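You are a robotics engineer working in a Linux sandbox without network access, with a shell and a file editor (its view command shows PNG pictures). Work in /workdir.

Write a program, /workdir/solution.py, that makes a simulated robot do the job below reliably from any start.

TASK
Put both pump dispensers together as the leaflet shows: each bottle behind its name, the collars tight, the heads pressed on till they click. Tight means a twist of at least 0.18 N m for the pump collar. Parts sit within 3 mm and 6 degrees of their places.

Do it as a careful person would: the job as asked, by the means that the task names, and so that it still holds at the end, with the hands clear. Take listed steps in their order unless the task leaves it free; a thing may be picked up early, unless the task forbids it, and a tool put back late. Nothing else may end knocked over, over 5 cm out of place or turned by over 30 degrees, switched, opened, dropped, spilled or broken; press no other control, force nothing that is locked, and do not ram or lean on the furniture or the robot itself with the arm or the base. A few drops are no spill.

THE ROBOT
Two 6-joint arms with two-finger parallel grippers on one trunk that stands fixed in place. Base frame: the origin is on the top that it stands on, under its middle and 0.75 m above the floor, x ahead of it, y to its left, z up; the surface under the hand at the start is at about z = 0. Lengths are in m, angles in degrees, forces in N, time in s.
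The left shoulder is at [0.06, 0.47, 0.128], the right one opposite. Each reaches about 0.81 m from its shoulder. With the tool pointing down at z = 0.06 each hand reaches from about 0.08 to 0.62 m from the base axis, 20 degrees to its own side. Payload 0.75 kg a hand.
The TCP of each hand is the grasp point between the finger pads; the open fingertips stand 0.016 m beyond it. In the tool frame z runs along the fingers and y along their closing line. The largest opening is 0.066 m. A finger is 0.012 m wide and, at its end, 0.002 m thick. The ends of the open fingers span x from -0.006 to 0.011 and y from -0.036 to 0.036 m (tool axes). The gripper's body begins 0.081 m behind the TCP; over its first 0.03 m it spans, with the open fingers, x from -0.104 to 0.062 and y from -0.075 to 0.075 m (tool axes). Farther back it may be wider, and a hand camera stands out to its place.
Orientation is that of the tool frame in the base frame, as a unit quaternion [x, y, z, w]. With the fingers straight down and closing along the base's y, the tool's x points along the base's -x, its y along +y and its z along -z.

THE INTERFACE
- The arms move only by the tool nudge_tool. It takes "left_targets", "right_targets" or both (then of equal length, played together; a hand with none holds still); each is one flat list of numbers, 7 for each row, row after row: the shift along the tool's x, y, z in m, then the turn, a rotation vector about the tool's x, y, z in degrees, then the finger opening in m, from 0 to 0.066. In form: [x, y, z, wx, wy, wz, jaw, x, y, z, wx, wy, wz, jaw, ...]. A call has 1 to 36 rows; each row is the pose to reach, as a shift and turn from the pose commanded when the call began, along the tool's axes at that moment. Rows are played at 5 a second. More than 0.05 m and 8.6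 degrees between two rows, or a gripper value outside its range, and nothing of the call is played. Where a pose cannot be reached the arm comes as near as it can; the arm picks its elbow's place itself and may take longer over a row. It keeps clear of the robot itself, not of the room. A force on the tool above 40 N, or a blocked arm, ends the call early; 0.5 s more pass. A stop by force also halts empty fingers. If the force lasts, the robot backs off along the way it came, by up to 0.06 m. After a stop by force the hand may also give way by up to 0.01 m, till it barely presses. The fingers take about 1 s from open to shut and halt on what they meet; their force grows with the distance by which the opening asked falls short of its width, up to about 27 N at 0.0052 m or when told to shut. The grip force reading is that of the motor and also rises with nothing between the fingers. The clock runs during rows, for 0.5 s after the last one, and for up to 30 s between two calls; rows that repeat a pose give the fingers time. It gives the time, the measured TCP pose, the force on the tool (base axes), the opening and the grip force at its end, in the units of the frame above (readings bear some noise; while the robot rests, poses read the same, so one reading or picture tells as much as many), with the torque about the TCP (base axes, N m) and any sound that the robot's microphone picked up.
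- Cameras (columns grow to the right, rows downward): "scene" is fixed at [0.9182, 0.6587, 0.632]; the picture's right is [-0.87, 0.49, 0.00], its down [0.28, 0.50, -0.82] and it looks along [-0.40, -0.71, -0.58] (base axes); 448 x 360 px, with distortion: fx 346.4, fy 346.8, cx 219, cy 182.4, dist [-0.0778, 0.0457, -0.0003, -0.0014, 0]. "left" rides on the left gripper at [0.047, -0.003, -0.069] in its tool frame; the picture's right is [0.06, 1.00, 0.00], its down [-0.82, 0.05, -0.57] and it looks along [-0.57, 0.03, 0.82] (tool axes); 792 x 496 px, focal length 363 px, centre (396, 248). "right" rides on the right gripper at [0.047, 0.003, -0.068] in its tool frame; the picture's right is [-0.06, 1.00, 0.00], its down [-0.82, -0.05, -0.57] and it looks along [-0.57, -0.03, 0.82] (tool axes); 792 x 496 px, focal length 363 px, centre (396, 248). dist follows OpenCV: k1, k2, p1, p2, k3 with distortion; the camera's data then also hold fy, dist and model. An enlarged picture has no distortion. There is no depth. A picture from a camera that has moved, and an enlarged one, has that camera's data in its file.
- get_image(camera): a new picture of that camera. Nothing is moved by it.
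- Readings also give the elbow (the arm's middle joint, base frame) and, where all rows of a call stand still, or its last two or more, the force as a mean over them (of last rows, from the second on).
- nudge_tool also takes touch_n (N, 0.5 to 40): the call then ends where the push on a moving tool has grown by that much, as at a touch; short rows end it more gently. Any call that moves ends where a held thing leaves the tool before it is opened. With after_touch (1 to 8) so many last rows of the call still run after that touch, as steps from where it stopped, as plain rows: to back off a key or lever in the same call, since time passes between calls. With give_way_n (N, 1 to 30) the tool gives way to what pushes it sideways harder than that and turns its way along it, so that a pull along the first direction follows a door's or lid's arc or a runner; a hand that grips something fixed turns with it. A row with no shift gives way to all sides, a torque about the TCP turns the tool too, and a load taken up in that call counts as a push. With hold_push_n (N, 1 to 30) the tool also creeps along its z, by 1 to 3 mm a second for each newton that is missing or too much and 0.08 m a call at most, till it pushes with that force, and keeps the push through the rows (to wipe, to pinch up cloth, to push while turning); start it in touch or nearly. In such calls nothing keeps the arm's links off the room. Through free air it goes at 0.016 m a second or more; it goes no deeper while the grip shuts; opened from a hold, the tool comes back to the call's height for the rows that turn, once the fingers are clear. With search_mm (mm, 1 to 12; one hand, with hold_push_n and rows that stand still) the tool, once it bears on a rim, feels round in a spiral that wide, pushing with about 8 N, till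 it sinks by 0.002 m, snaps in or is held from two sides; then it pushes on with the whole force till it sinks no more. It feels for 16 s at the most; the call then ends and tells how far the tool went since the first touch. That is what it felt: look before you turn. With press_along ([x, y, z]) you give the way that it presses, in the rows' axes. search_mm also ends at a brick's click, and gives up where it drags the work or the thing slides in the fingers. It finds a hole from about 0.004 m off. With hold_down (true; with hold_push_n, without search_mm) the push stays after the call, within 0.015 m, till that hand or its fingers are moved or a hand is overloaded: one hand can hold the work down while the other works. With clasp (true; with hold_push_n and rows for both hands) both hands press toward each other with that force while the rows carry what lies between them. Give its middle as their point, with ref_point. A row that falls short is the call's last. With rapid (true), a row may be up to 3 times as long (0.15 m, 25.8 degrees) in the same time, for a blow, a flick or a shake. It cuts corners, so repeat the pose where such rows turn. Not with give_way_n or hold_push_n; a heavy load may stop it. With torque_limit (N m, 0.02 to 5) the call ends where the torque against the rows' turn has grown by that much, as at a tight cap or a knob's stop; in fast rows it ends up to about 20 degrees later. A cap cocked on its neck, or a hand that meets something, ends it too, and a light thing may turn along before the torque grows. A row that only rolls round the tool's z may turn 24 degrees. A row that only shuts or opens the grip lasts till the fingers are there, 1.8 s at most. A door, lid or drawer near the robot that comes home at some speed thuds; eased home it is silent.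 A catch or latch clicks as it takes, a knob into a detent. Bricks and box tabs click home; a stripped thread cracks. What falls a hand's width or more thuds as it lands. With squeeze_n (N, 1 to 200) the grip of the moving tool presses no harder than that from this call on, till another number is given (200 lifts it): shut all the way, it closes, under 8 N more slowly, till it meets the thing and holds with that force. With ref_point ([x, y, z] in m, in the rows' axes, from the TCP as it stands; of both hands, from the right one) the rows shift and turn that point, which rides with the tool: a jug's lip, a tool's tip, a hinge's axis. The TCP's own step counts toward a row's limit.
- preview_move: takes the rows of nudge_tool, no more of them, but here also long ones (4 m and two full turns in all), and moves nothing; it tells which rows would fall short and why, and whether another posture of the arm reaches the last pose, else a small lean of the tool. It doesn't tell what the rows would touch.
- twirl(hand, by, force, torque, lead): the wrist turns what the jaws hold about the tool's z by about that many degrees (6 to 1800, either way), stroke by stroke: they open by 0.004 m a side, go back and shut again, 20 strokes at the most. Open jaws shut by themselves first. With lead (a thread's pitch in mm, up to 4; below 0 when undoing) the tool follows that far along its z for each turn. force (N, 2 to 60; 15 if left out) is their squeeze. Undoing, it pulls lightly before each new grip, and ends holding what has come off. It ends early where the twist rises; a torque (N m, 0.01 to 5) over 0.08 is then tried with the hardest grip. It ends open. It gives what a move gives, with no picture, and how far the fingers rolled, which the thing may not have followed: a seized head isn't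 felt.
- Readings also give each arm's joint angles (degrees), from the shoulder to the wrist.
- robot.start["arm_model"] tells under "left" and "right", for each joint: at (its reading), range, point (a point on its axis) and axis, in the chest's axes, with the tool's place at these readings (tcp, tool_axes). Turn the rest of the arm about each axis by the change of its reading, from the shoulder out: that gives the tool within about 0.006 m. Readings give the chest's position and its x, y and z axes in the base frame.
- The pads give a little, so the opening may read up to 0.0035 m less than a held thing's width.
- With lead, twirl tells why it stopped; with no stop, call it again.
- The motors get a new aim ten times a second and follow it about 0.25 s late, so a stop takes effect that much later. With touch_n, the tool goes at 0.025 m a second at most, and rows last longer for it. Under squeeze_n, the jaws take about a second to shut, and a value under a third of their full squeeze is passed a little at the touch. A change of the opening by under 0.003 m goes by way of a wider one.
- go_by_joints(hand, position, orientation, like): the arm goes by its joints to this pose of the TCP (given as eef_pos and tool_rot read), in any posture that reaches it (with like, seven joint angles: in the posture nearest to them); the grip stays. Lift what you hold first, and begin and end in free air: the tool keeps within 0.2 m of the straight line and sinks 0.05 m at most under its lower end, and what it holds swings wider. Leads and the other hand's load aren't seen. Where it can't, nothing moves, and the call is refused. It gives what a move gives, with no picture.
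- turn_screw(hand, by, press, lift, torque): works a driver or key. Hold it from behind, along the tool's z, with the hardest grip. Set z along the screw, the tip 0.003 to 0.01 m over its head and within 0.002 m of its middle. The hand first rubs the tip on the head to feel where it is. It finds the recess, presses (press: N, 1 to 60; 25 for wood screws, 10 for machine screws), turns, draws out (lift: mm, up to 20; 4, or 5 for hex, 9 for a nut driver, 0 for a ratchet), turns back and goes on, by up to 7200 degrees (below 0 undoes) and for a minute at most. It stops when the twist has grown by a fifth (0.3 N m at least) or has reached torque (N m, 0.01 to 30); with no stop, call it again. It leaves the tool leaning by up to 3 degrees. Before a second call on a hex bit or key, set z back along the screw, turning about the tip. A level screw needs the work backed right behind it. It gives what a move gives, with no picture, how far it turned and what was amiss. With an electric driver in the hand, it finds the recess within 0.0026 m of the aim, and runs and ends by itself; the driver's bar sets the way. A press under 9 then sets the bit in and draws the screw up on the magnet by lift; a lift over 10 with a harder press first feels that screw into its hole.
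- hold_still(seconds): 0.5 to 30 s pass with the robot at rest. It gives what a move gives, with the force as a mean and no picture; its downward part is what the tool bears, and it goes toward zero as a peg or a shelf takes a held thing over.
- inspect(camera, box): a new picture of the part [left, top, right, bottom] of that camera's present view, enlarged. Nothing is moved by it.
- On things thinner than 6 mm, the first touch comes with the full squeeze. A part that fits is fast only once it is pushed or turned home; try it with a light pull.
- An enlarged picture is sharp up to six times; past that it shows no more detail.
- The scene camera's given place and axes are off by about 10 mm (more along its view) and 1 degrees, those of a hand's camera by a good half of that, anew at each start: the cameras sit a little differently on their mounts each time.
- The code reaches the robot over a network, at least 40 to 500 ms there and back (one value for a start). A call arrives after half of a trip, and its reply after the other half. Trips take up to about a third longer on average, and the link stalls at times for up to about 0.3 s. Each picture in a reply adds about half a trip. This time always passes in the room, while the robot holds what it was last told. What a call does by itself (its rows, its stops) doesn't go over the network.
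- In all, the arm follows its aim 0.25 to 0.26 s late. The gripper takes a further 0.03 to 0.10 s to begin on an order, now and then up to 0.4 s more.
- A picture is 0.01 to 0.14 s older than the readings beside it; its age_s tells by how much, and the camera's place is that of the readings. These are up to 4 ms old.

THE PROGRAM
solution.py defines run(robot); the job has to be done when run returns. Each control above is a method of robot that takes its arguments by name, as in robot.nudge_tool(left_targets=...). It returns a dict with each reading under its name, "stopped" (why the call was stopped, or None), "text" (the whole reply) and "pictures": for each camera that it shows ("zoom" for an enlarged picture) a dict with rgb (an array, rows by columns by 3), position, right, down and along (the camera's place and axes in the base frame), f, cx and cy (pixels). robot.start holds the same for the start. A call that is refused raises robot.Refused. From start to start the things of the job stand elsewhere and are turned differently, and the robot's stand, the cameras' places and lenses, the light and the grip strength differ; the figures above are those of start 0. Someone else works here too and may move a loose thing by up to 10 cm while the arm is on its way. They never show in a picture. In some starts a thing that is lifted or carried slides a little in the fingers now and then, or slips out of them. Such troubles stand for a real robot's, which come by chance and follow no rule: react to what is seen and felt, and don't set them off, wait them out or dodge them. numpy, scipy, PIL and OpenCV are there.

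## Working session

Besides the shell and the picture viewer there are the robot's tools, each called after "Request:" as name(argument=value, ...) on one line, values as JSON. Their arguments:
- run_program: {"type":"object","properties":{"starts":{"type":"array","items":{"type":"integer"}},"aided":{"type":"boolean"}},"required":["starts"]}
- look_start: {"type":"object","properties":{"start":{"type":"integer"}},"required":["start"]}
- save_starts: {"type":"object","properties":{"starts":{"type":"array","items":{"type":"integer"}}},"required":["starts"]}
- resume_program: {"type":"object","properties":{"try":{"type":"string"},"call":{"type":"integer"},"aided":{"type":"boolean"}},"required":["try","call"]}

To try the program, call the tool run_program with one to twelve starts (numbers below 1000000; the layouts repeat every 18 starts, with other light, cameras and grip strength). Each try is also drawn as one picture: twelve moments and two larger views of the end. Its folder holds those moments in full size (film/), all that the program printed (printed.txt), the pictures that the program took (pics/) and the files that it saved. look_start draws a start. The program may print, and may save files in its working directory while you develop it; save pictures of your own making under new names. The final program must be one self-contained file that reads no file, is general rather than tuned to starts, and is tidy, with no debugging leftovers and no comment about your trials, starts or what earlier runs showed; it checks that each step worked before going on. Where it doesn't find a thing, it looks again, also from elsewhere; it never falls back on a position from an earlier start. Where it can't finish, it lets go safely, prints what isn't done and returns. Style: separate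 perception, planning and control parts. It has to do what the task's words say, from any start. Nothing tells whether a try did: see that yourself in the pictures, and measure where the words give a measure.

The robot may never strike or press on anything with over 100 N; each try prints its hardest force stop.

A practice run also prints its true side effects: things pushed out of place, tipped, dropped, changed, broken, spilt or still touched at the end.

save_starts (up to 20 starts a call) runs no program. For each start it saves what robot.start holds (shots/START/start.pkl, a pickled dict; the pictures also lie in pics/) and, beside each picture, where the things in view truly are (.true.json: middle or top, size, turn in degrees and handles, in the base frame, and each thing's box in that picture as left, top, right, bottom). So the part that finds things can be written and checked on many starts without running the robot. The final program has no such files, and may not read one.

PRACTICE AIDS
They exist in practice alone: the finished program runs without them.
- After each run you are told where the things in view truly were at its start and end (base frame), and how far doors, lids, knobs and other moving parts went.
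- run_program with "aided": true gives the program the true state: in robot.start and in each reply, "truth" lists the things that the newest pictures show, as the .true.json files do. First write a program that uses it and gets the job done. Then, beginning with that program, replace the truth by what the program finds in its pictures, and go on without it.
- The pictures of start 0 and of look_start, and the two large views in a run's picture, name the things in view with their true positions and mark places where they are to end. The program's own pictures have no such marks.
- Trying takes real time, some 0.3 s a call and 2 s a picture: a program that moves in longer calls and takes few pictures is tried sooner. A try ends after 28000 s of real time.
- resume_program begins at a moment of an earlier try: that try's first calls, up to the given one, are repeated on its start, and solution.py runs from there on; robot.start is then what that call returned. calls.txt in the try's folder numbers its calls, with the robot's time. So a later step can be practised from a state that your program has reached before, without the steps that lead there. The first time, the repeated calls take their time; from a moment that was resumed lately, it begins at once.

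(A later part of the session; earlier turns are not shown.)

```bash
cd /workdir/dev && cat src/g_*.py src/h_*.py
```

```text
# --------------------------------------------------------------------------
# Planning: grips that can be reached and leave room for the hand
# --------------------------------------------------------------------------

WORK_PLACE = Pose((445, -5, 0))


def box_corners(low, high):
    return np.array(list(itertools.product(*zip(low, high))), float)


HAND_BODY = [box_corners((-104, -35, -130), (30, 35, -81)), box_corners((-35, -70, -111), (25, 70, -69)),
             box_corners((25, -22, -111), (64, 22, -62))]
BODY_FACES = [ConvexHull(corners).equations for corners in HAND_BODY]
FINGER_FACES = ConvexHull(finger_corners(0, 1)).equations


def pinching(point, axes):
    """The tool's pose with the middle of its fingertips at a point."""
    return Pose(point - axes @ PINCH, axes)


def room_for_hand(tool, gap, bulk):
    """About how far the hand stays from these points, and its body from the trays."""
    local = tool.inverse() @ bulk
    beside = np.column_stack([local[:, 0], np.abs(local[:, 1]) - gap / 2, local[:, 2]])
    gaps = [(points @ faces[:, :3].T + faces[:, 3]).max(1).min()
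            for points, faces in [(beside, FINGER_FACES)] + [(local, faces) for faces in BODY_FACES]]
    return min(*gaps, (tool @ np.vstack(HAND_BODY))[:, 2].min() - TRAY_TOP)


def room_for_arm(model, tool):
    """About how far the arm and the hand stay from the strip behind the work, where the leaflet stands."""
    elbow, wrist = model.chain(model.joints(tool))[1][2:4]
    links = np.vstack([along(model.shoulder + UP * 35, elbow + UP * 35, 8), elbow, along(elbow, wrist, 8)])
    rooms = []
    for points, radius in ((links, 30), (tool @ np.vstack(HAND_BODY), 0)):
        x, y, z = points.T
        rooms.append(np.max([z - 265, 0.95 * (x - 345) + 0.32 * z, np.abs(y + 35) - 295], axis=0).min() - radius)
    return min(rooms)


def shortfall(value, wanted):
    return max(0.0, wanted - value)


def clear_of(bulk, tool, hanging=0.0):
    """The pose, raised till the hand and what hangs from it pass over all that stands near."""
    top = bulk[level_length(bulk - tool.p) < 65, 2].max(initial=TRAY_TOP)
    tool = tool.raised(shortfall(tool.p[2], top + 33 + hanging))
    while room_for_hand(tool, JAW_OPEN, bulk) < 20:
        tool = tool.raised(10)
    return tool


def plan_route(model, start, goal, bulk, hanging):
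    """Poses that lead up, across and down to a goal, no higher than the things on the way ask for."""
    step = goal.step_from(start)
    count = 2 + int(max(level_length(step) / 32, np.linalg.norm(step[3:]) / 25))
    poses = [clear_of(bulk, start.stepped(step * share * (1, 1, 0, 1, 1, 1)).raised(min(step[2], 0) * share), hanging)
             for share in np.linspace(0, 1, count)]
    heights = [pose.p[2] for pose in poses] + [goal.p[2]]
    ramps = [max(height - 35 * max(abs(i - k) - 1, 0) for k, height in enumerate(heights)) for i in range(count)]
    return [model.eased(pose.raised(height - pose.p[2])) for pose, height in zip(poses, ramps)] + [goal]


def plan_look(model, mount, point, swerve, distance, bulk):
    """A tool pose whose camera shows a point from above, turned by about `swerve` from the arm's own heading."""
    sight, options = mount.p + about_y(-23) @ UP * distance, []
    for change, tilt in itertools.product(range(-45, 46, 15), range(-10, 36, 5)):
        axes = tool_axes(model.heading_to(point) + swerve + change, tilt)
        tool = clear_of(bulk, Pose(point - axes @ sight, axes))
        options.append((abs(change) / 5 + tilt / 3 + 2 * shortfall(model.margin(tool), 20)
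                        + 4 * shortfall(room_for_arm(model, tool), 35), tool))
    return min(options, key=lambda option: option[0])[1]


def plan_fit(model, kind, held, seat):
    """The best turn on its seat for a part that is held so, and what speaks against it."""
    def askew(angle):
        return abs(wrap(bearing((seat.turned(angle) @ held.inverse()).R[:, 1]) - 90 - model.heading_to(seat.p)))

    angle = min(np.arange(0, 360, kind.period or 10), key=askew)
    above = seat.turned(angle).raised(max(45, 120 - kind.seat) if kind is not BOTTLE else 60) @ held.inverse()
    return angle, askew(angle) / 8 + 2 * shortfall(model.margin(above), 15)


def plan_grip(model, kind, pose, seat, bulk, gap):
    """The tool's axes for taking a standing part."""
    point, options = pose @ (UP * kind.grip), []
    for tilt, swerve in itertools.product((16, 22, 28, 34, 40), range(-90, 91, 15)):
        tool = pinching(point, tool_axes(model.heading_to(point) + swerve, tilt))
        if min(model.margin(tool), model.margin(tool.raised(60))) > 0:
            cost = (abs(tilt - 22) / 2 + abs(swerve) / 7 + 0.5 * shortfall(model.joints(tool)[2], 62)
                    + 4 * shortfall(min(room_for_hand(tool, gap, bulk), room_for_arm(model, tool)), 12)
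                    + plan_fit(model, kind, tool.inverse() @ pose, seat)[1])
            options.append((cost, tool.R))
    if not options:
        raise Trouble(f"the {kind.name} is out of reach")
    return min(options, key=lambda option: option[0])[1]


def plan_stroke(model, point, bulk, gap):
    """The tool's axes, step by step, for the longest clockwise turn about the vertical through a point."""
    def possible(axes):
        tool = pinching(point, axes)
        return model.margin(tool) > 14 and min(room_for_hand(tool, gap, bulk), room_for_arm(model, tool)) > 8

    for tilt in (20, 26, 32):
        before, after = (list(itertools.takewhile(possible, (tool_axes(model.heading_to(point) + way * swerve, tilt)
                                                             for swerve in range(2, 70, 4)))) for way in (1, -1))
        if len(before + after) > 15:
            return before[::-1] + after
    raise Trouble("there is no room to turn the collar")


@dataclass
class Handle:
    """A grip by which the holder can be slid."""
    tool: Pose          # in the holder's frame
    width: float
    retreat: np.ndarray
    cost: float

    @property
    def gap(self):
        return min(self.width + 22, JAW_OPEN)


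def holder_handles(assembly):
    """Across both middle walls or on a single wall where pockets are empty, else on the bottles' bodies."""
    filled = [assembly.pockets[side].p[1] for side, kinds in assembly.fitted.items() if kinds]
    low, wall = POCKET_TOP - 9, (POCKET_IN + POCKET_OUT) / 2
    if not filled:
        for tilt in range(20, 56, 5):
            yield Handle(pinching(UP * low, tool_axes(0, tilt)), 2 * (POCKET_Y - POCKET_IN), UP * 40, 0)
    for y, heading in itertools.product((-POCKET_Y, POCKET_Y), (-90, 0, 90)):
        if y in filled:
            for tilt in (55, 62, 70):
                yield Handle(pinching(np.array([0, y, POCKET_TOP + 26]), tool_axes(heading, tilt)), 50,
                             about_z(heading) @ (-60, 0, 25), 20)
        else:
            for way, tilt in itertools.product((-1, 1), range(20, 51, 6)):
                point = about_z(heading) @ (0, way * wall, low) + (0, y, 0)
                yield Handle(pinching(point, tool_axes(heading, tilt)), POCKET_OUT - POCKET_IN, UP * 40, 40)


def plan_slide(models, assembly, holder, goal, bulk):
    """The side, the handle and the share of the way by which the holder is best brought toward a goal."""
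    step, options, own = goal.step_from(holder), [], assembly.bulk()
    tall = np.vstack([own[own[:, 2] > 100], -UP * 100])
    for (side, model), handle in itertools.product(models.items(), holder_handles(assembly)):
        def possible(share):
            tool, clear = (holder.stepped(step * share) @ handle.tool.shifted(way) for way in (0, handle.retreat))
            return all(model.margin(pose) > 3 and np.abs(model.joints(pose)[[3, 5]]).max() < 125
                       and min(room_for_hand(pose, handle.gap, bulk), room_for_arm(model, pose)) > 3
                       for pose in (tool, clear))

        if room_for_hand(handle.tool, handle.gap, tall) > 5:
            shares = list(itertools.takewhile(possible, np.linspace(0, 1, 11)))
            if len(shares) > 1:
                lever = abs(np.cross(unit(step[:3]), holder.R @ (handle.tool @ PINCH))[2])
                options.append((handle.cost + 0.5 * lever - 200 * shares[-1]
                                + shortfall(model.margin(holder @ handle.tool), 25), side, handle, shares[-1]))
    if not options:
        raise Trouble("the holder cannot be gripped where it stands")
    return min(options, key=lambda option: option[0])[1:]


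# --------------------------------------------------------------------------
# Control: moving a soft arm with friction in its joints
# --------------------------------------------------------------------------

ROW_SHIFT, ROW_TURN, ROWS_PER_CALL = 48.0, 8.3, 36
JOINT_STIFFNESS = np.radians([43, 265, 227, 78, 37, 10.4])


class Arm:
    """One arm: where it is, where it has been told to be, and the rows that move it."""

    def __init__(self, robot, side):
        self.robot, self.side = robot, side
        self.nominal, self.model = Kinematics(side), Kinematics(side)
        self.aim = None
        self.jaw = JAW_OPEN
        self.bias = np.zeros(6)
        self.heard = ""
        self.read(robot.start)

    @property
    def pose(self):
        return self.model.pose(self.joints)

    def read(self, reply):
        mirror = -SIDES[self.side]
        joints = np.delete(reply[f"{self.side}_joint angles"], 2) * [mirror, 1, 1, mirror, 1, mirror]
        told = Pose(1000 * np.asarray(reply[f"{self.side}_eef_pos"]),
                    Rotation.from_quat(reply[f"{self.side}_tool_rot"]).as_matrix())
        trust = 1 / np.repeat([0.1, 0.05], 3)
        slopes = self.nominal.jacobian(joints) * trust[:, None]
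        self.joints = joints + np.linalg.solve(slopes.T @ slopes + np.eye(6) / 0.03 ** 2,
                                               slopes.T @ (trust * told.step_from(self.nominal.pose(joints))))
        self.gap = 1000 * reply[f"{self.side}_finger_gap"]
        self.heard += " ".join(line for line in reply.get("text", "").splitlines() if line.startswith("heard"))
        self.force = np.asarray(reply[f"{self.side}_ft_force"], float)
        self.torque = np.asarray(reply[f"{self.side}_wrist_torque"], float)

    def lag(self, joints, ways=0):
        """How far each joint stays off its command: its sag under gravity, and friction against the way it moves."""
        tool, points, axes = self.nominal.chain(joints)
        load = sum(mass * np.cross(place - points, -UP) * (np.arange(6) < carriers)[:, None]
                   for mass, place, carriers in ((1.45, points[2], 2), (0.4, points[3], 3), (0.22, tool.p, 6)))
        sag = (load * axes).sum(1) * 0.00981 / JOINT_STIFFNESS
        return self.bias + sag - ways * (np.array([0.28, 0.4, 0.3, 0.09, 0.08, 0.22]) + 0.27 * np.abs(sag))

    def take_command(self):
        """Gives the arm a known command, from which all later rows are reckoned."""
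        self.bias = np.zeros(6)
        self.aim = np.clip(self.joints - self.lag(self.joints), JOINT_LOW - 5, JOINT_HIGH)
        command = self.nominal.pose(self.aim)
        self.read(self.robot.go_by_joints(hand=self.side, position=(command.p / 1000).tolist(),
                                          orientation=Rotation.from_matrix(command.R).as_quat().tolist()))

    def rows_between(self, start, end):
        step = self.nominal.pose(end).step_from(self.nominal.pose(start))
        if np.linalg.norm(step[:3]) < ROW_SHIFT and np.linalg.norm(step[3:]) < ROW_TURN:
            return [end]
        return self.rows_between(start, (start + end) / 2) + self.rows_between((start + end) / 2, end)

    def play(self, aims, rest=0, **options):
        """Plays joint commands, each in as many rows as it needs, and then `rest` rows that stand still."""
        track = [self.aim]
        for aim in np.clip(aims, JOINT_LOW - 5, JOINT_HIGH + 1.5):
            track += self.rows_between(track[-1], aim)
        track = track[1:] + track[-1:] * rest
        while track:
            back, rows = self.nominal.pose(self.aim).inverse(), []
            for aim in track[:ROWS_PER_CALL]:
                step = back @ self.nominal.pose(aim)
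                if np.linalg.norm(rotvec_of(step.R)) > 170:
                    break
                rows.append([*step.p / 1000, *rotvec_of(step.R), np.clip(self.jaw / 1000, 0, 0.066)])
            reply = self.robot.nudge_tool(**{f"{self.side}_targets": np.ravel(rows).tolist()}, **options)
            self.read(reply)
            self.aim, track = track[len(rows) - 1], track[len(rows):]
            if "commanded pose is now" in reply["text"]:
                self.aim = self.joints
            if reply["stopped"]:
                raise Stopped(f"a move was stopped ({reply['stopped']})")

    def strain(self, joints, force):
        """How far the joints must be commanded beyond their places for the fingertips to press with a force."""
        return np.degrees(np.dot(force, self.model.jacobian(joints, PINCH)[:3])) / 1000 / JOINT_STIFFNESS

    def aims_through(self, poses, speed, force):
        """Joint commands that draw the tool along straight lines through the poses, at `speed` mm a row."""
        path, start = [self.joints], self.pose
        for pose in poses:
            step = pose.step_from(start)
            count = max(np.linalg.norm(step[:3]) / speed, np.linalg.norm(step[3:]) / 7)
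            path += [self.model.joints(start.stepped(step * share)) for share in np.linspace(0, 1, int(count) + 2)[1:]]
            start = pose
        aims, ways = [], np.zeros(6)
        for before, joints in zip(path, path[1:]):
            ways = np.clip(ways + (joints - before) / 0.08, -1, 1)
            aims.append(joints - self.lag(joints, ways) + self.strain(joints, force))
        return aims

    def go(self, *poses, speed=38.0, jaw=None, rest=1, force=(0, 0, 0), **options):
        if self.model.margin(poses[-1]) < -8:
            raise Trouble(f"the {self.side} arm does not reach that far")
        self.jaw = self.jaw if jaw is None else jaw
        self.play(self.aims_through(poses, speed, force), rest, **options)

    def set_jaw(self, jaw, **options):
        """Opens or shuts the fingers, with the arm slack where it stands."""
        self.jaw = jaw
        self.play([self.joints - self.lag(self.joints)], rest=2 if jaw else 5, **options)

    def miss(self, goal, point=PINCH):
        """The shift of a point of the tool, and the turn, that are left to the goal."""
        return (goal @ Pose(point)).step_from(self.pose @ Pose(point))

    def drag(self, goal):
        """Takes the tool to a goal against the friction of what it holds."""
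        self.go(goal, speed=10, force=5 * unit(self.miss(goal)[:3] * (1, 1, 0)))
        for _ in range(4):
            miss = self.miss(goal)
            if np.hypot(*miss[:2]) < 5 and abs(miss[5]) < 2.5:
                return
            aim = self.aim + np.clip(self.model.joints(goal) - self.joints, -1.5, 1.5)
            self.play(np.linspace(self.aim, aim, 3)[1:], rest=1)

    def settle(self, goal, point=PINCH, across=0.7, height=1.2, angle=1.2, tries=8):
        """Brings a point of the tool exactly to its goal, moving as few joints as the tolerances allow."""
        trust = 1 / np.array([0.55 * across, 0.55 * across, height, angle, angle, angle])
        urge = np.zeros(6)
        for attempt in range(tries + 1):
            miss = self.miss(goal, point)
            there = np.hypot(*miss[:2]) < across and abs(miss[2]) < height and np.linalg.norm(miss[3:]) < 1.3 * angle
            if there or attempt == tries:
                return there
            slopes = self.model.jacobian(self.joints, point) * trust[:, None]
            for used in ([3], [4], [1], [3, 4], [1, 4], [1, 3], [3, 4, 5], [1, 3, 4, 5], [0, 3, 4, 5], [0, 1, 3, 4, 5],
                         [1, 2, 3, 4, 5], [0, 1, 2, 3, 4, 5]):
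                change = np.zeros(6)
                change[used] = np.linalg.lstsq(slopes[:, used], miss * trust, rcond=None)[0]
                if np.linalg.norm(miss * trust - slopes @ change) < 0.95:
                    break
            change /= max(1, np.abs(change).max() / 5)
            before, ways = self.joints, np.sign(change) * (np.abs(change) > 0.04)
            urge *= urge * ways > 0
            self.play([before + change - self.lag(before + change, ways) + urge], rest=1)
            moved = self.joints - before
            self.bias += 0.3 * (np.abs(moved) > 0.15) * (self.joints - self.aim - self.lag(self.joints, np.sign(moved)))
            stuck = moved * ways < 0.4 * np.abs(change)
            urge = np.where(stuck, np.clip(urge + 0.1 * ways + 0.3 * change, -0.8, 0.8), 0)
```

```bash
cd /workdir/dev && cat src/i_*.py src/j_*.py
```

```text
# --------------------------------------------------------------------------
# Control: what one hand does with its tray and its dispenser
# --------------------------------------------------------------------------

GENTLE, FIRM = 14, 200
TIGHT = 0.25


class Hand:
    """An arm with its camera, and the steps that it can take."""

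    def __init__(self, robot, side, assembly):
        self.side, self.inward, self.assembly = side, -SIDES[side], assembly
        self.arm = Arm(robot, side)
        self.camera = HandCamera(robot, self.arm)
        self.bench = Bench(self.camera, assembly)
        self.fitted = assembly.fitted[side]
        self.tight = False
        self.taken_at = None

    # ---- getting about

    def over(self, x, outward, z, heading, tilt):
        """A tool pose that is given alike for both hands: y counts outward, the heading inward."""
        return Pose((x, -self.inward * outward, z), tool_axes(self.inward * heading, tilt))

    def travel(self, goal, jaw=None):
        hanging = self.bench.load.grip if self.bench.load else 0
        self.arm.go(*plan_route(self.arm.model, self.arm.pose, goal, self.bench.bulk(), hanging), jaw=jaw, rest=2)

    def look_at(self, point, swerve=0, distance=290):
        self.travel(plan_look(self.arm.model, self.camera.mount, point, swerve * self.inward, distance, self.bench.bulk()),
                    JAW_OPEN)

    def park(self):
        self.travel(self.over(450, 290, 260 if self.bench.load else 200, 25, 12))
        self.arm.take_command()

    def let_go(self):
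        """Frees the fingers; a part that they hold goes back to where it was taken."""
        if self.bench.holds():
            self.travel(self.arm.model.eased(self.taken_at.raised(max(25, self.bench.load.grip))))
            self.arm.go(self.taken_at.raised(2), speed=8)
        self.release()

    def release(self):
        if self.bench.load:
            self.bench.note_release()
        self.arm.set_jaw(min(self.arm.gap + 17, JAW_OPEN))

    # ---- finding things

    def wake(self):
        self.arm.take_command()
        self.arm.go(Pose((430, self.arm.pose.p[1], 250), tool_axes(0, 0)), self.over(450, 290, 250, 0, -10))

    def learn_mount(self):
        for x, heading in ((450, 60), (430, 90), (480, 30)):
            self.arm.go(self.over(x, 220, 200, heading, -5), jaw=12)
            shots = []
            for jaw in (12, 36, JAW_OPEN):
                self.arm.set_jaw(jaw)
                shots.append((self.camera.picture(), self.arm.gap))
            if self.camera.find_mount(shots) > 0.55:
                return
        raise Trouble(f"the {self.side} camera does not show its fingers")

    def survey_tray(self):
        """Finds the tray, and learns the arm's errors by looking at it from several places."""
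        for x, outward in ((450, 290), (430, 230), (480, 350)):
            self.arm.go(self.over(x, outward, 250, 0, -10), jaw=JAW_OPEN, rest=2)
            if self.bench.see_tray(Pose((x - 10, -self.inward * (outward + 40), TRAY_TOP)), 110, range(-32, 33, 4)):
                break
        else:
            raise Trouble(f"the {self.side} tray is not to be seen")
        for ahead, heading, tilt, distance in ((130, -30, 0, 270), (170, 15, 15, 330), (110, 65, -5, 280)):
            point, axes = self.bench.tray @ (ahead, 50 * self.inward, 20), tool_axes(self.inward * heading, tilt)
            self.arm.go(Pose(point - axes @ (self.camera.mount @ (UP * distance)), axes), rest=2)
            self.bench.see_tray(self.bench.tray, 18, (-2, 0, 2))

    def find_holder(self):
        """The holder's pose, once two looks in a row agree on it; None if they never do."""
        point, last = self.bench.holder.p if self.bench.holder else np.array([520.0, 0, 0]), None
        for swerve, elsewhere in zip((-20, 0, -30, 15, -10, 0), ((600, 0), (450, 0), (520, 90), (520, -90), (520, 0)) * 2):
            self.look_at(point, swerve, 330)
            pose = self.bench.search_holder()
            if pose and last and np.abs(pose.step_from(last)).max() < 5:
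                return pose
            point, last = pose.p if pose else np.array([*elsewhere, 0.0]), pose
        return None

    def size_up_holder(self):
        self.look_at(self.bench.holder.p)
        self.bench.level_by_holder()

    def size_up_part(self, kind, swerve=0):
        """Looks at a part from where all of it shows; tells whether it is where it was last seen."""
        self.look_at(self.bench.loose[kind] @ (UP * kind.height / 2), swerve, 200)
        return self.bench.see_part(kind, 10, 12)

    def find_part(self, kind):
        """Searches from several places, till the part shows at the same spot twice."""
        centre = self.bench.loose[kind].p * (1, 1, 0)
        for swerve, shift in ((0, (0, 0)), (-50, (0, 0)), (40, (0, 0)), (0, (70, 0)), (0, (0, 70)), (0, (0, -70))):
            self.look_at(centre + (*shift, 0), swerve, 280)
            if self.bench.search_part(kind) and self.size_up_part(kind, swerve / 2):
                return
        raise Trouble(f"the {kind.name} is not to be seen")

    # ---- taking a part

    def reach_for(self, kind):
        """Brings the open fingers round a part; tells whether it was where it was last seen."""
        arm, bench, gap = self.arm, self.bench, min(kind.width + 26, JAW_OPEN)
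        if kind is BOTTLE and not self.size_up_part(kind):
            return False
        axes = plan_grip(arm.model, kind, bench.loose[kind], bench.seat(kind), bench.bulk(kind), gap)

        def grip():
            return pinching(bench.loose[kind] @ (UP * kind.grip), axes)

        self.travel(grip().raised(35), gap)
        if not bench.see_part(kind, 12, 12 * (kind is HEAD)):
            return False
        arm.go(grip().raised(25), grip().raised(2), speed=15)
        if not bench.see_part(kind, 3, 0):
            return False
        arm.settle(grip(), across=1.0, height=0.9, angle=1.5)
        return True

    def take(self, kind):
        if not self.reach_for(kind):
            self.find_part(kind)
            if not self.reach_for(kind):
                raise Trouble(f"the {kind.name} does not stay where it was seen")
        self.arm.set_jaw(0, squeeze_n=FIRM if kind in (BOTTLE, COLLAR, HEAD) else GENTLE)
        self.bench.note_grip(kind)
        if not self.bench.holds():
            raise Trouble(f"the fingers missed the {kind.name}")
        self.taken_at = self.arm.pose
        self.arm.go(self.taken_at.raised(85 if kind is BARREL else 20), speed=10, rest=0)

    # ---- putting it in

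    def holding_at(self, twist, height):
        """The tool's pose that has the held part at a height over its seat."""
        return self.bench.seat(self.bench.load).turned(twist).raised(height) @ self.bench.held.inverse()

    def line_up(self, kind, twist):
        """Brings the held part to the mouth of its seat; a long one hides that, so the first look is from aside."""
        arm, bench = self.arm, self.bench
        clear = self.assembly.top(self.side) - kind.seat
        aside = np.array([-10, -75 * self.inward, -10]) * (kind.grip > 50)
        self.travel(arm.model.eased(self.holding_at(twist, clear + 22).shifted(aside)))
        bench.see_seat(20)
        arm.go(arm.model.eased(self.holding_at(twist, clear + 12)), self.holding_at(twist, clear + 4), speed=15)
        bench.see_seat(3)
        if clear > kind.entry + 8:
            if kind is COLLAR:
                arm.settle(self.holding_at(twist, clear + 4), bench.held.p, across=2, height=3, angle=2)
            arm.go(self.holding_at(twist, kind.entry + 4), speed=12)
            bench.see_seat(3)
        arm.settle(self.holding_at(twist, kind.entry + 3), bench.held @ (UP * 50 * (kind is BARREL)))

    def lower(self, twist, height):
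        """Lowers the held part to a height over its seat, and stirs it where it catches; tells whether it got there."""
        goal, foot = self.holding_at(twist, height), self.bench.held.p
        self.arm.go(goal, speed=4)
        for radius in (1.5, 3.0):
            left = -self.arm.miss(goal, foot)[2]
            if left < 3.5:
                return True
            circle = [about_z(angle) @ (radius, 0, left - 3) for angle in range(0, 361, 45)]
            self.arm.go(*[goal.shifted(shift).turned(2 * shift[1]) for shift in circle], goal, speed=4, force=-1.5 * UP)
        return self.arm.miss(goal, foot)[2] > -3.5

    def fit(self, kind):
        arm, bench = self.arm, self.bench
        twist = plan_fit(arm.model, kind, bench.held, bench.seat(kind))[0]
        self.line_up(kind, twist)
        for height in sorted({max(kind.entry - 7, kind.release), kind.release}, reverse=True):
            if not self.lower(twist, height):
                arm.go(self.holding_at(twist, kind.entry + 10), speed=6)
                if kind is BOTTLE:
                    self.let_go()
                raise Trouble(f"the {kind.name} does not go in")
        if kind is HEAD:
            self.press_on(twist)
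        if not bench.holds():
            raise Trouble(f"the {kind.name} has left the fingers")
        arm.heard = ""
        self.release()
        arm.go(arm.pose.raised(30), speed=15, rest=2)
        if kind in HIDDEN and "thud" in arm.heard:
            raise Trouble(f"the {kind.name} fell beside the barrel")
        del bench.loose[kind]
        self.fitted.append(kind)

    def press_on(self, twist):
        self.arm.heard = ""
        for push in (7, 11, 15, 19, 24):
            self.arm.go(self.holding_at(twist, 2), force=-push * UP, rest=3)
            if any(sound in self.arm.heard for sound in ("snap", "click")):
                self.arm.go(self.holding_at(twist, 0))
                self.arm.settle(self.holding_at(twist, 0), self.bench.held.p, height=2.5, tries=4)
                return
        self.arm.go(self.holding_at(twist, HEAD.entry + 10), speed=6)
        raise Trouble("the head does not click")

    def hover(self, kind, swerve):
        """Brings the open hand over a fitted part; with no swerve, a hand that is there stays as it is."""
        point = self.bench.seat(kind) @ (UP * (kind.release + kind.grip + 30))
        if swerve or level_length(self.arm.pose @ PINCH - point) > 20:
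            self.travel(pinching(point, tool_axes(self.arm.model.heading_to(point) + swerve, 25)), JAW_OPEN)

    def check(self, kind, limit=3.5):
        """Makes sure that a part sits on its seat, and gives its pose; if it does not, it counts as loose again."""
        for swerve in (0, -25, 25):
            self.hover(kind, swerve)
            pose = self.bench.see_fitted(kind)
            if pose and self.bench.rise(kind, pose) < limit:
                return pose
        self.fitted.remove(kind)
        self.bench.loose[kind] = pose or self.bench.seat(kind)
        raise Trouble(f"the {kind.name} does not sit in its place")

    def tighten(self):
        """Turns the collar stroke by stroke, till it is down and two strokes in a row have met the twist."""
        arm, bench, gap = self.arm, self.bench, COLLAR.width + 15
        pose, bulk = self.check(COLLAR, COLLAR.release + 4), bench.bulk()
        point = pose @ (UP * COLLAR.grip)
        stroke = plan_stroke(arm.model, point, bulk[level_length(bulk - point) > 35], gap)
        arm.go(arm.model.eased(pinching(point + UP * 20, stroke[len(stroke) // 2])), jaw=gap, rest=0)
        way_back, stops = stroke[:len(stroke) // 2:3], 0
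        for _ in range(400 // len(stroke) + 4):
            arm.go(*[pinching(point, axes) for axes in way_back[::-1]], rest=2)
            pose = bench.see_fitted(COLLAR)
            if not pose:
                raise Trouble("the collar does not show between the fingers")
            point, way_back = pose @ (UP * COLLAR.grip), stroke[::3]
            arm.settle(pinching(point, stroke[0]), across=1.2, height=2, angle=2, tries=3)
            arm.set_jaw(0, squeeze_n=20)
            try:
                arm.go(*[pinching(point, axes) for axes in stroke[1:]], force=-2 * UP, torque_limit=TIGHT)
                stops = 0
            except Stopped:
                way_back = [axes for axes in way_back if rotvec_of(axes @ arm.pose.R.T)[2] > -8]
                stops += 1
            arm.set_jaw(gap)
            self.tight = stops >= 2 and bench.rise(COLLAR, pose) < 3
            if self.tight:
                return arm.go(arm.model.eased(arm.pose.raised(35)), speed=15, rest=2)
        raise Trouble("the collar does not get tight")

    def add(self, kind):
        """Takes the leaflet's step for one part, from whatever state that part is in."""
        if kind not in self.fitted:
            if not self.bench.load:
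                self.take(kind)
            self.fit(kind)
        if kind is COLLAR and not self.tight:
            self.tighten()
        if kind not in HIDDEN:
            self.check(kind)

    # ---- sliding the holder

    def grip_holder(self, handle):
        arm, bench, clear = self.arm, self.bench, handle.tool.shifted(handle.retreat)
        self.travel(bench.holder @ clear, handle.gap)
        bench.see_holder(self.camera.view(), 20)
        arm.go(bench.holder @ clear, bench.holder @ handle.tool, speed=12)
        arm.settle(bench.holder @ handle.tool, across=2, height=2, angle=2, tries=3)
        arm.set_jaw(0, squeeze_n=FIRM)
        if abs(arm.gap + 1 - handle.width) > 4:
            raise Trouble("the fingers missed the holder")

    def slide(self, handle, goal):
        arm, bench = self.arm, self.bench
        hold = bench.holder.standing(0).inverse() @ arm.pose
        arm.drag(goal @ hold)
        bench.holder = (arm.pose @ hold.inverse()).standing(0)
        arm.set_jaw(handle.gap)
        arm.go(arm.pose.shifted(bench.holder.R @ handle.retreat), speed=15, rest=2)
        bench.see_holder(self.camera.view(), 30)


# --------------------------------------------------------------------------
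# The job
# --------------------------------------------------------------------------

TRIES = 6


class Job:
    def __init__(self, robot):
        self.robot, self.assembly = robot, Assembly()
        self.hands = {side: Hand(robot, side, self.assembly) for side in SIDES}
        self.holder = self.home = None

    def free_hands(self):
        return [hand for hand in self.hands.values() if not hand.bench.load]

    def note_holder(self, pose):
        self.holder = pose.standing(0)
        for hand in self.hands.values():
            hand.bench.holder = self.holder

    def find_holder(self):
        for hand in self.free_hands():
            pose = hand.find_holder()
            hand.park()
            if pose:
                return self.note_holder(pose)
        raise Trouble("the holder is not to be seen")

    def bring_holder(self, goal, distance=15, angle=12):
        """Slides the holder to a goal, in as many stages as the arms' reach asks for."""
        for attempt in range(TRIES):
            way = goal.step_from(self.holder)
            if level_length(way) < distance + 3 * attempt and abs(way[5]) < angle + attempt:
                return
            bulk = np.vstack([hand.bench.bulk(HOLDER) for hand in self.hands.values()])
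            side, handle, share = plan_slide({hand.side: hand.arm.model for hand in self.free_hands()},
                                             self.assembly, self.holder, goal, bulk)
            hand = self.hands[side]
            try:
                hand.grip_holder(handle)
                self.home = self.home or self.holder
                hand.slide(handle, self.holder.stepped(way * share))
                self.note_holder(hand.bench.holder)
                hand.park()
            except Trouble:
                hand.release()
                hand.park()
                self.find_holder()
        raise Trouble("the holder does not slide to its place")

    def read_names(self):
        """Gives each hand the pocket whose name plate has the colour of its bottle; else the leaflet's order holds."""
        right, left = (self.hands[side].bench for side in ("right", "left"))
        if right.bottle_tints and left.bottle_tints:
            wanted = unit(np.mean(right.bottle_tints, 0) - np.mean(left.bottle_tints, 0))
            far_side = name_contrast(scene_view(self.robot, self.holder.p, 150), self.holder)
            facing, contrast = max((far_side, right.names, left.names), key=lambda seen: abs(seen[1] @ wanted))
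            if abs(contrast @ wanted) > 0.08:
                self.assembly.assign(facing, contrast @ wanted < 0)

    def insist(self, hand, step, *arguments):
        """Takes a step, and after any trouble sorts things out and takes it again."""
        for attempt in range(TRIES):
            try:
                step(*arguments)
                return hand.park()
            except Trouble as trouble:
                if attempt == TRIES - 1:
                    raise
                if not hand.bench.holds():
                    hand.release()
                hand.park()
                if isinstance(trouble, HolderMoved):
                    self.find_holder()
                    self.bring_holder(WORK_PLACE)

    def work(self):
        for hand in self.hands.values():
            hand.wake()
        for hand in self.hands.values():
            hand.learn_mount()
            hand.survey_tray()
        self.find_holder()
        self.bring_holder(WORK_PLACE)
        for hand in self.hands.values():
            self.insist(hand, hand.size_up_holder)
        self.read_names()
        for kind, hand in itertools.product(KINDS, self.hands.values()):
            self.insist(hand, hand.add, kind)

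    def clear_away(self):
        """Empties the hands, and slides the holder back to where it stood."""
        for hand in self.hands.values():
            if hand.bench.tray and (hand.bench.load or abs(hand.arm.pose.p[1]) < 250):
                hand.let_go()
                hand.park()
        if self.home:
            self.bring_holder(self.home, 22, 10)

    def undone(self):
        steps = [f"{hand.side} {kind.name}" for hand in self.hands.values() for kind in KINDS if kind not in hand.fitted]
        return steps + [f"tightening the {hand.side} collar" for hand in self.hands.values() if not hand.tight]


def run(robot):
    job = Job(robot)
    try:
        job.work()
    except (Trouble, robot.Refused) as trouble:
        print(f"Cannot finish: {trouble}. Not done: {', '.join(job.undone())}.")
    try:
        job.clear_away()
    except (Trouble, robot.Refused) as trouble:
        print(f"Not cleared away: {trouble}.")
```

```bash
cd /workdir/dev && cat mk.sh wrap.py z_spy.py && ./mk.sh z_spy.py && wc -l ../solution.py
```

```text
#!/bin/bash
cd /workdir/dev; cat src/*.py wrap.py "$@" > ../solution.py; python3 -c "import ast;ast.parse(open('../solution.py').read())"

# ---- development wrapper ----
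import pickle, time, traceback
np.set_printoptions(precision=2, suppress=True, linewidth=220)
_f=open('log.txt','w')
def log(*a): print('%4d %5.0f'%(REC.n,REC.clock),*a,file=_f,flush=True)
class Rec:
    def __init__(s,robot):
        global REC; REC=s
        s.robot=robot; s.start=robot.start; s.Refused=robot.Refused; s.f=open('rec.pkl','wb'); s.n=0; s.tag=''; s.clock=0; s.truth=robot.start.get('truth',[])
        s.put('start',{},robot.start)
    def put(s,name,kw,r):
        r2={k:v for k,v in r.items() if k!='pictures'}
        r2['pictures']={k:{a:b for a,b in v.items() if a!='rgb'} for k,v in r.get('pictures',{}).items()} if name in('start','get_image','inspect') else {}
        if name not in('start','get_image','inspect'): r2.pop('truth',None)
        pickle.dump((s.n,s.tag,name,kw,r2),s.f); s.f.flush(); s.n+=1; s.clock=r.get('clock',s.clock)
        if 'clock' in r: s.last=r
        if name in('get_image','inspect'): s.truth=r.get('truth',[])
        elif name!='start':
            x=[l for l in r['text'].split('\n') if l and not l.startswith(('left_','right_','chest','clock','stops so far')) and 'joints allow' not in l]
            if x or r['stopped']: log('   >>',x,r['stopped'])
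    def __getattr__(s,name):
        def f(**kw):
            r=getattr(s.robot,name)(**kw); s.put(name,kw,r); return r
        return f
main=run
def run(robot):
    robot=Rec(robot)
    try: main(robot)
    except BaseException: log(traceback.format_exc()); print(traceback.format_exc()[-150:])
    log('cpu',time.process_time())
def draw(view,items,gamma=0.7):
    im=np.uint8(255*(view.rgb[...,::-1]/255)**gamma).copy()
    for shape,pose in items:
        _,px,n=view.outline(shape,pose)
        if len(px)==0: continue
        off,cl=view.edges_near(px,n,2)
        for (x,y),o,c in zip(px,off,cl): cv2.circle(im,(int(x*16),int(y*16)),12,(0,255,0) if c>0.3 and abs(o)<1 else (0,0,255),-1,cv2.LINE_AA,4)
    return im
def P(p): return '(%.1f %.1f %.1f y%.1f l%.1f)'%(*p.p,p.yaw,p.lean)
def truth(name,near):
    T=[t for t in REC.truth if name in t['name'] and 'board' not in t['name']]
    if not T: return '-'
    t=min(T,key=lambda t:np.hypot(*(np.array(t['centre'][:2])*1000-near[:2])))
    return 'TRUE(%d %d z%d..%d y%d l%d)'%(*np.rint(np.array(t['centre'][:2])*1000),*np.rint(np.array(t['foot_top_z'])*1000),t['yaw']-90,t['tilt'])
def spy(cls,name,fmt):
    f=getattr(cls,name) if cls else globals()[name]
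    def g(*a,**k):
        t=time.process_time(); r=f(*a,**k); t=time.process_time()-t; x=fmt(r,*a,**k)
        if x: log(name,x,'%.1fs'%t if t>0.5 else '')
        return r
    setattr(cls,name,g) if cls else globals().__setitem__(name,g)

def save(view,items,name):
    cv2.imwrite('v%04d_%s.jpg'%(REC.n-1,name),draw(view,items),[cv2.IMWRITE_JPEG_QUALITY,90])
def C(kind,pose): return '[%.1f %.1f z%.1f y%.1f l%.1f]'%(*(pose@(UP*kind.height/2))[:2],pose.p[2],pose.yaw,pose.lean)
KOF={id(k.shape):k for k in KINDS}
import sys
def _m(m,view,shape,who):
    k=KOF.get(id(shape)); name=k.name if k else 'tray' if who=='see_tray' else 'holder'
    save(view,[(shape,m.pose)],who+'_'+name)
    return '%s %s %s sc %.2f n %d %s'%(who,name,C(k,m.pose) if k else P(m.pose),m.score,m.count,truth(name,m.pose.p))
def _loc(m,view,shape,*a,**k):
    who=sys._getframe(2).f_code.co_name
    return None if who in('<listcomp>','search_holder') else _m(m,view,shape,who)
spy(None,'locate',_loc)
spy(Bench,'match_fitted',lambda m,s,view,kind,sig:_m(m,view,kind.shape,'guide' if sig[2]<1 else 'done'))
def _held(view,s):
    c,view.covers=view.covers,[]; p=s.arm.pose@s.held; m=refine([(view,s.load.shape)],p,1e6*np.eye(6),reaches=(1.5,)); t=_m(m,view,s.load.shape,'held'); view.covers=c
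    return t+' at %s gap %.1f'%(s.held@(UP*s.load.grip),s.arm.gap)
spy(Bench,'see_held',_held)
spy(Bench,'search_holder',lambda p,s:P(p)+truth('holder',p.p) if p else 'none')
spy(HandCamera,'find_mount',lambda r,s,_:'%.2f %s'%(r,s.mount.p-s.told_mount.p))
spy(None,'name_contrast',lambda r,*a:str((r[0],r[1]*100)))
spy(Assembly,'assign',lambda r,s,*a:str(a))
spy(None,'plan_slide',lambda r,m,a,h,g,b:'%s %s tilt %d w %d share %.1f from %s to %s'%(r[0],r[1].tool@PINCH,180-r[1].tool.lean,r[1].width,r[2],P(h),P(g)))
spy(None,'plan_grip',lambda r,m,k,p,*a:'%s %s tilt %.0f swerve %.0f'%(m.side,k.name,180-Pose(R=r).lean,wrap(bearing(r[:,1])-90-m.heading_to(p.p))))
spy(None,'plan_stroke',lambda r,*a:'%d tilt %.0f'%(len(r),180-Pose(R=r[0]).lean))
_settle=Arm.settle
def settle(s,g,point=PINCH,**k):
    n=REC.n; r=_settle(s,g,point,**k); log('settle',sys._getframe(1).f_code.co_name,REC.n-n,'' if r else 'FAILED',s.miss(g,point)); return r
Arm.settle=settle
def state(s,tag):
    REC.get_image(camera=s.side); p=s.pose.p
    log('   ',tag,*[k+truth(k,p)[4:] for k in('collar','piston','head','bottle','holder')])
spy(Arm,'drag',lambda r,s,g:str(s.miss(g)))
spy(Hand,'lower',lambda r,s,t,h:'%s %s %s'%(h,r,s.arm.miss(s.holding_at(t,h),s.bench.held.p)))
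_go=Arm.go
def go(s,*poses,**k):
    try: _go(s,*poses,**k)
    finally:
        if 'force' in k: log('   push',k['force'],'miss',s.miss(poses[-1]),'lag6 %.2f'%(s.joints-s.aim)[5],'F',s.force,'T',s.torque,'gap %.1f'%s.gap)
        if 'torque_limit' in k and REC.last['stopped'] or sys._getframe(1).f_code.co_name=='press_on': state(s,'state')
Arm.go=go
def _init(s,*a): Exception.__init__(s,*a); log('TROUBLE',*a)
Trouble.__init__=_init
def zoom(point,name,span=110):
    cv2.imwrite('z%04d_%s.jpg'%(REC.n,name),np.uint8(scene_view(REC,point,span).rgb[...,::-1]))
spy(Job,'clear_away',lambda r,s:zoom(s.holder.p+UP*90,'end') or 'END '+str(s.undone()))
1867 ../solution.py
```

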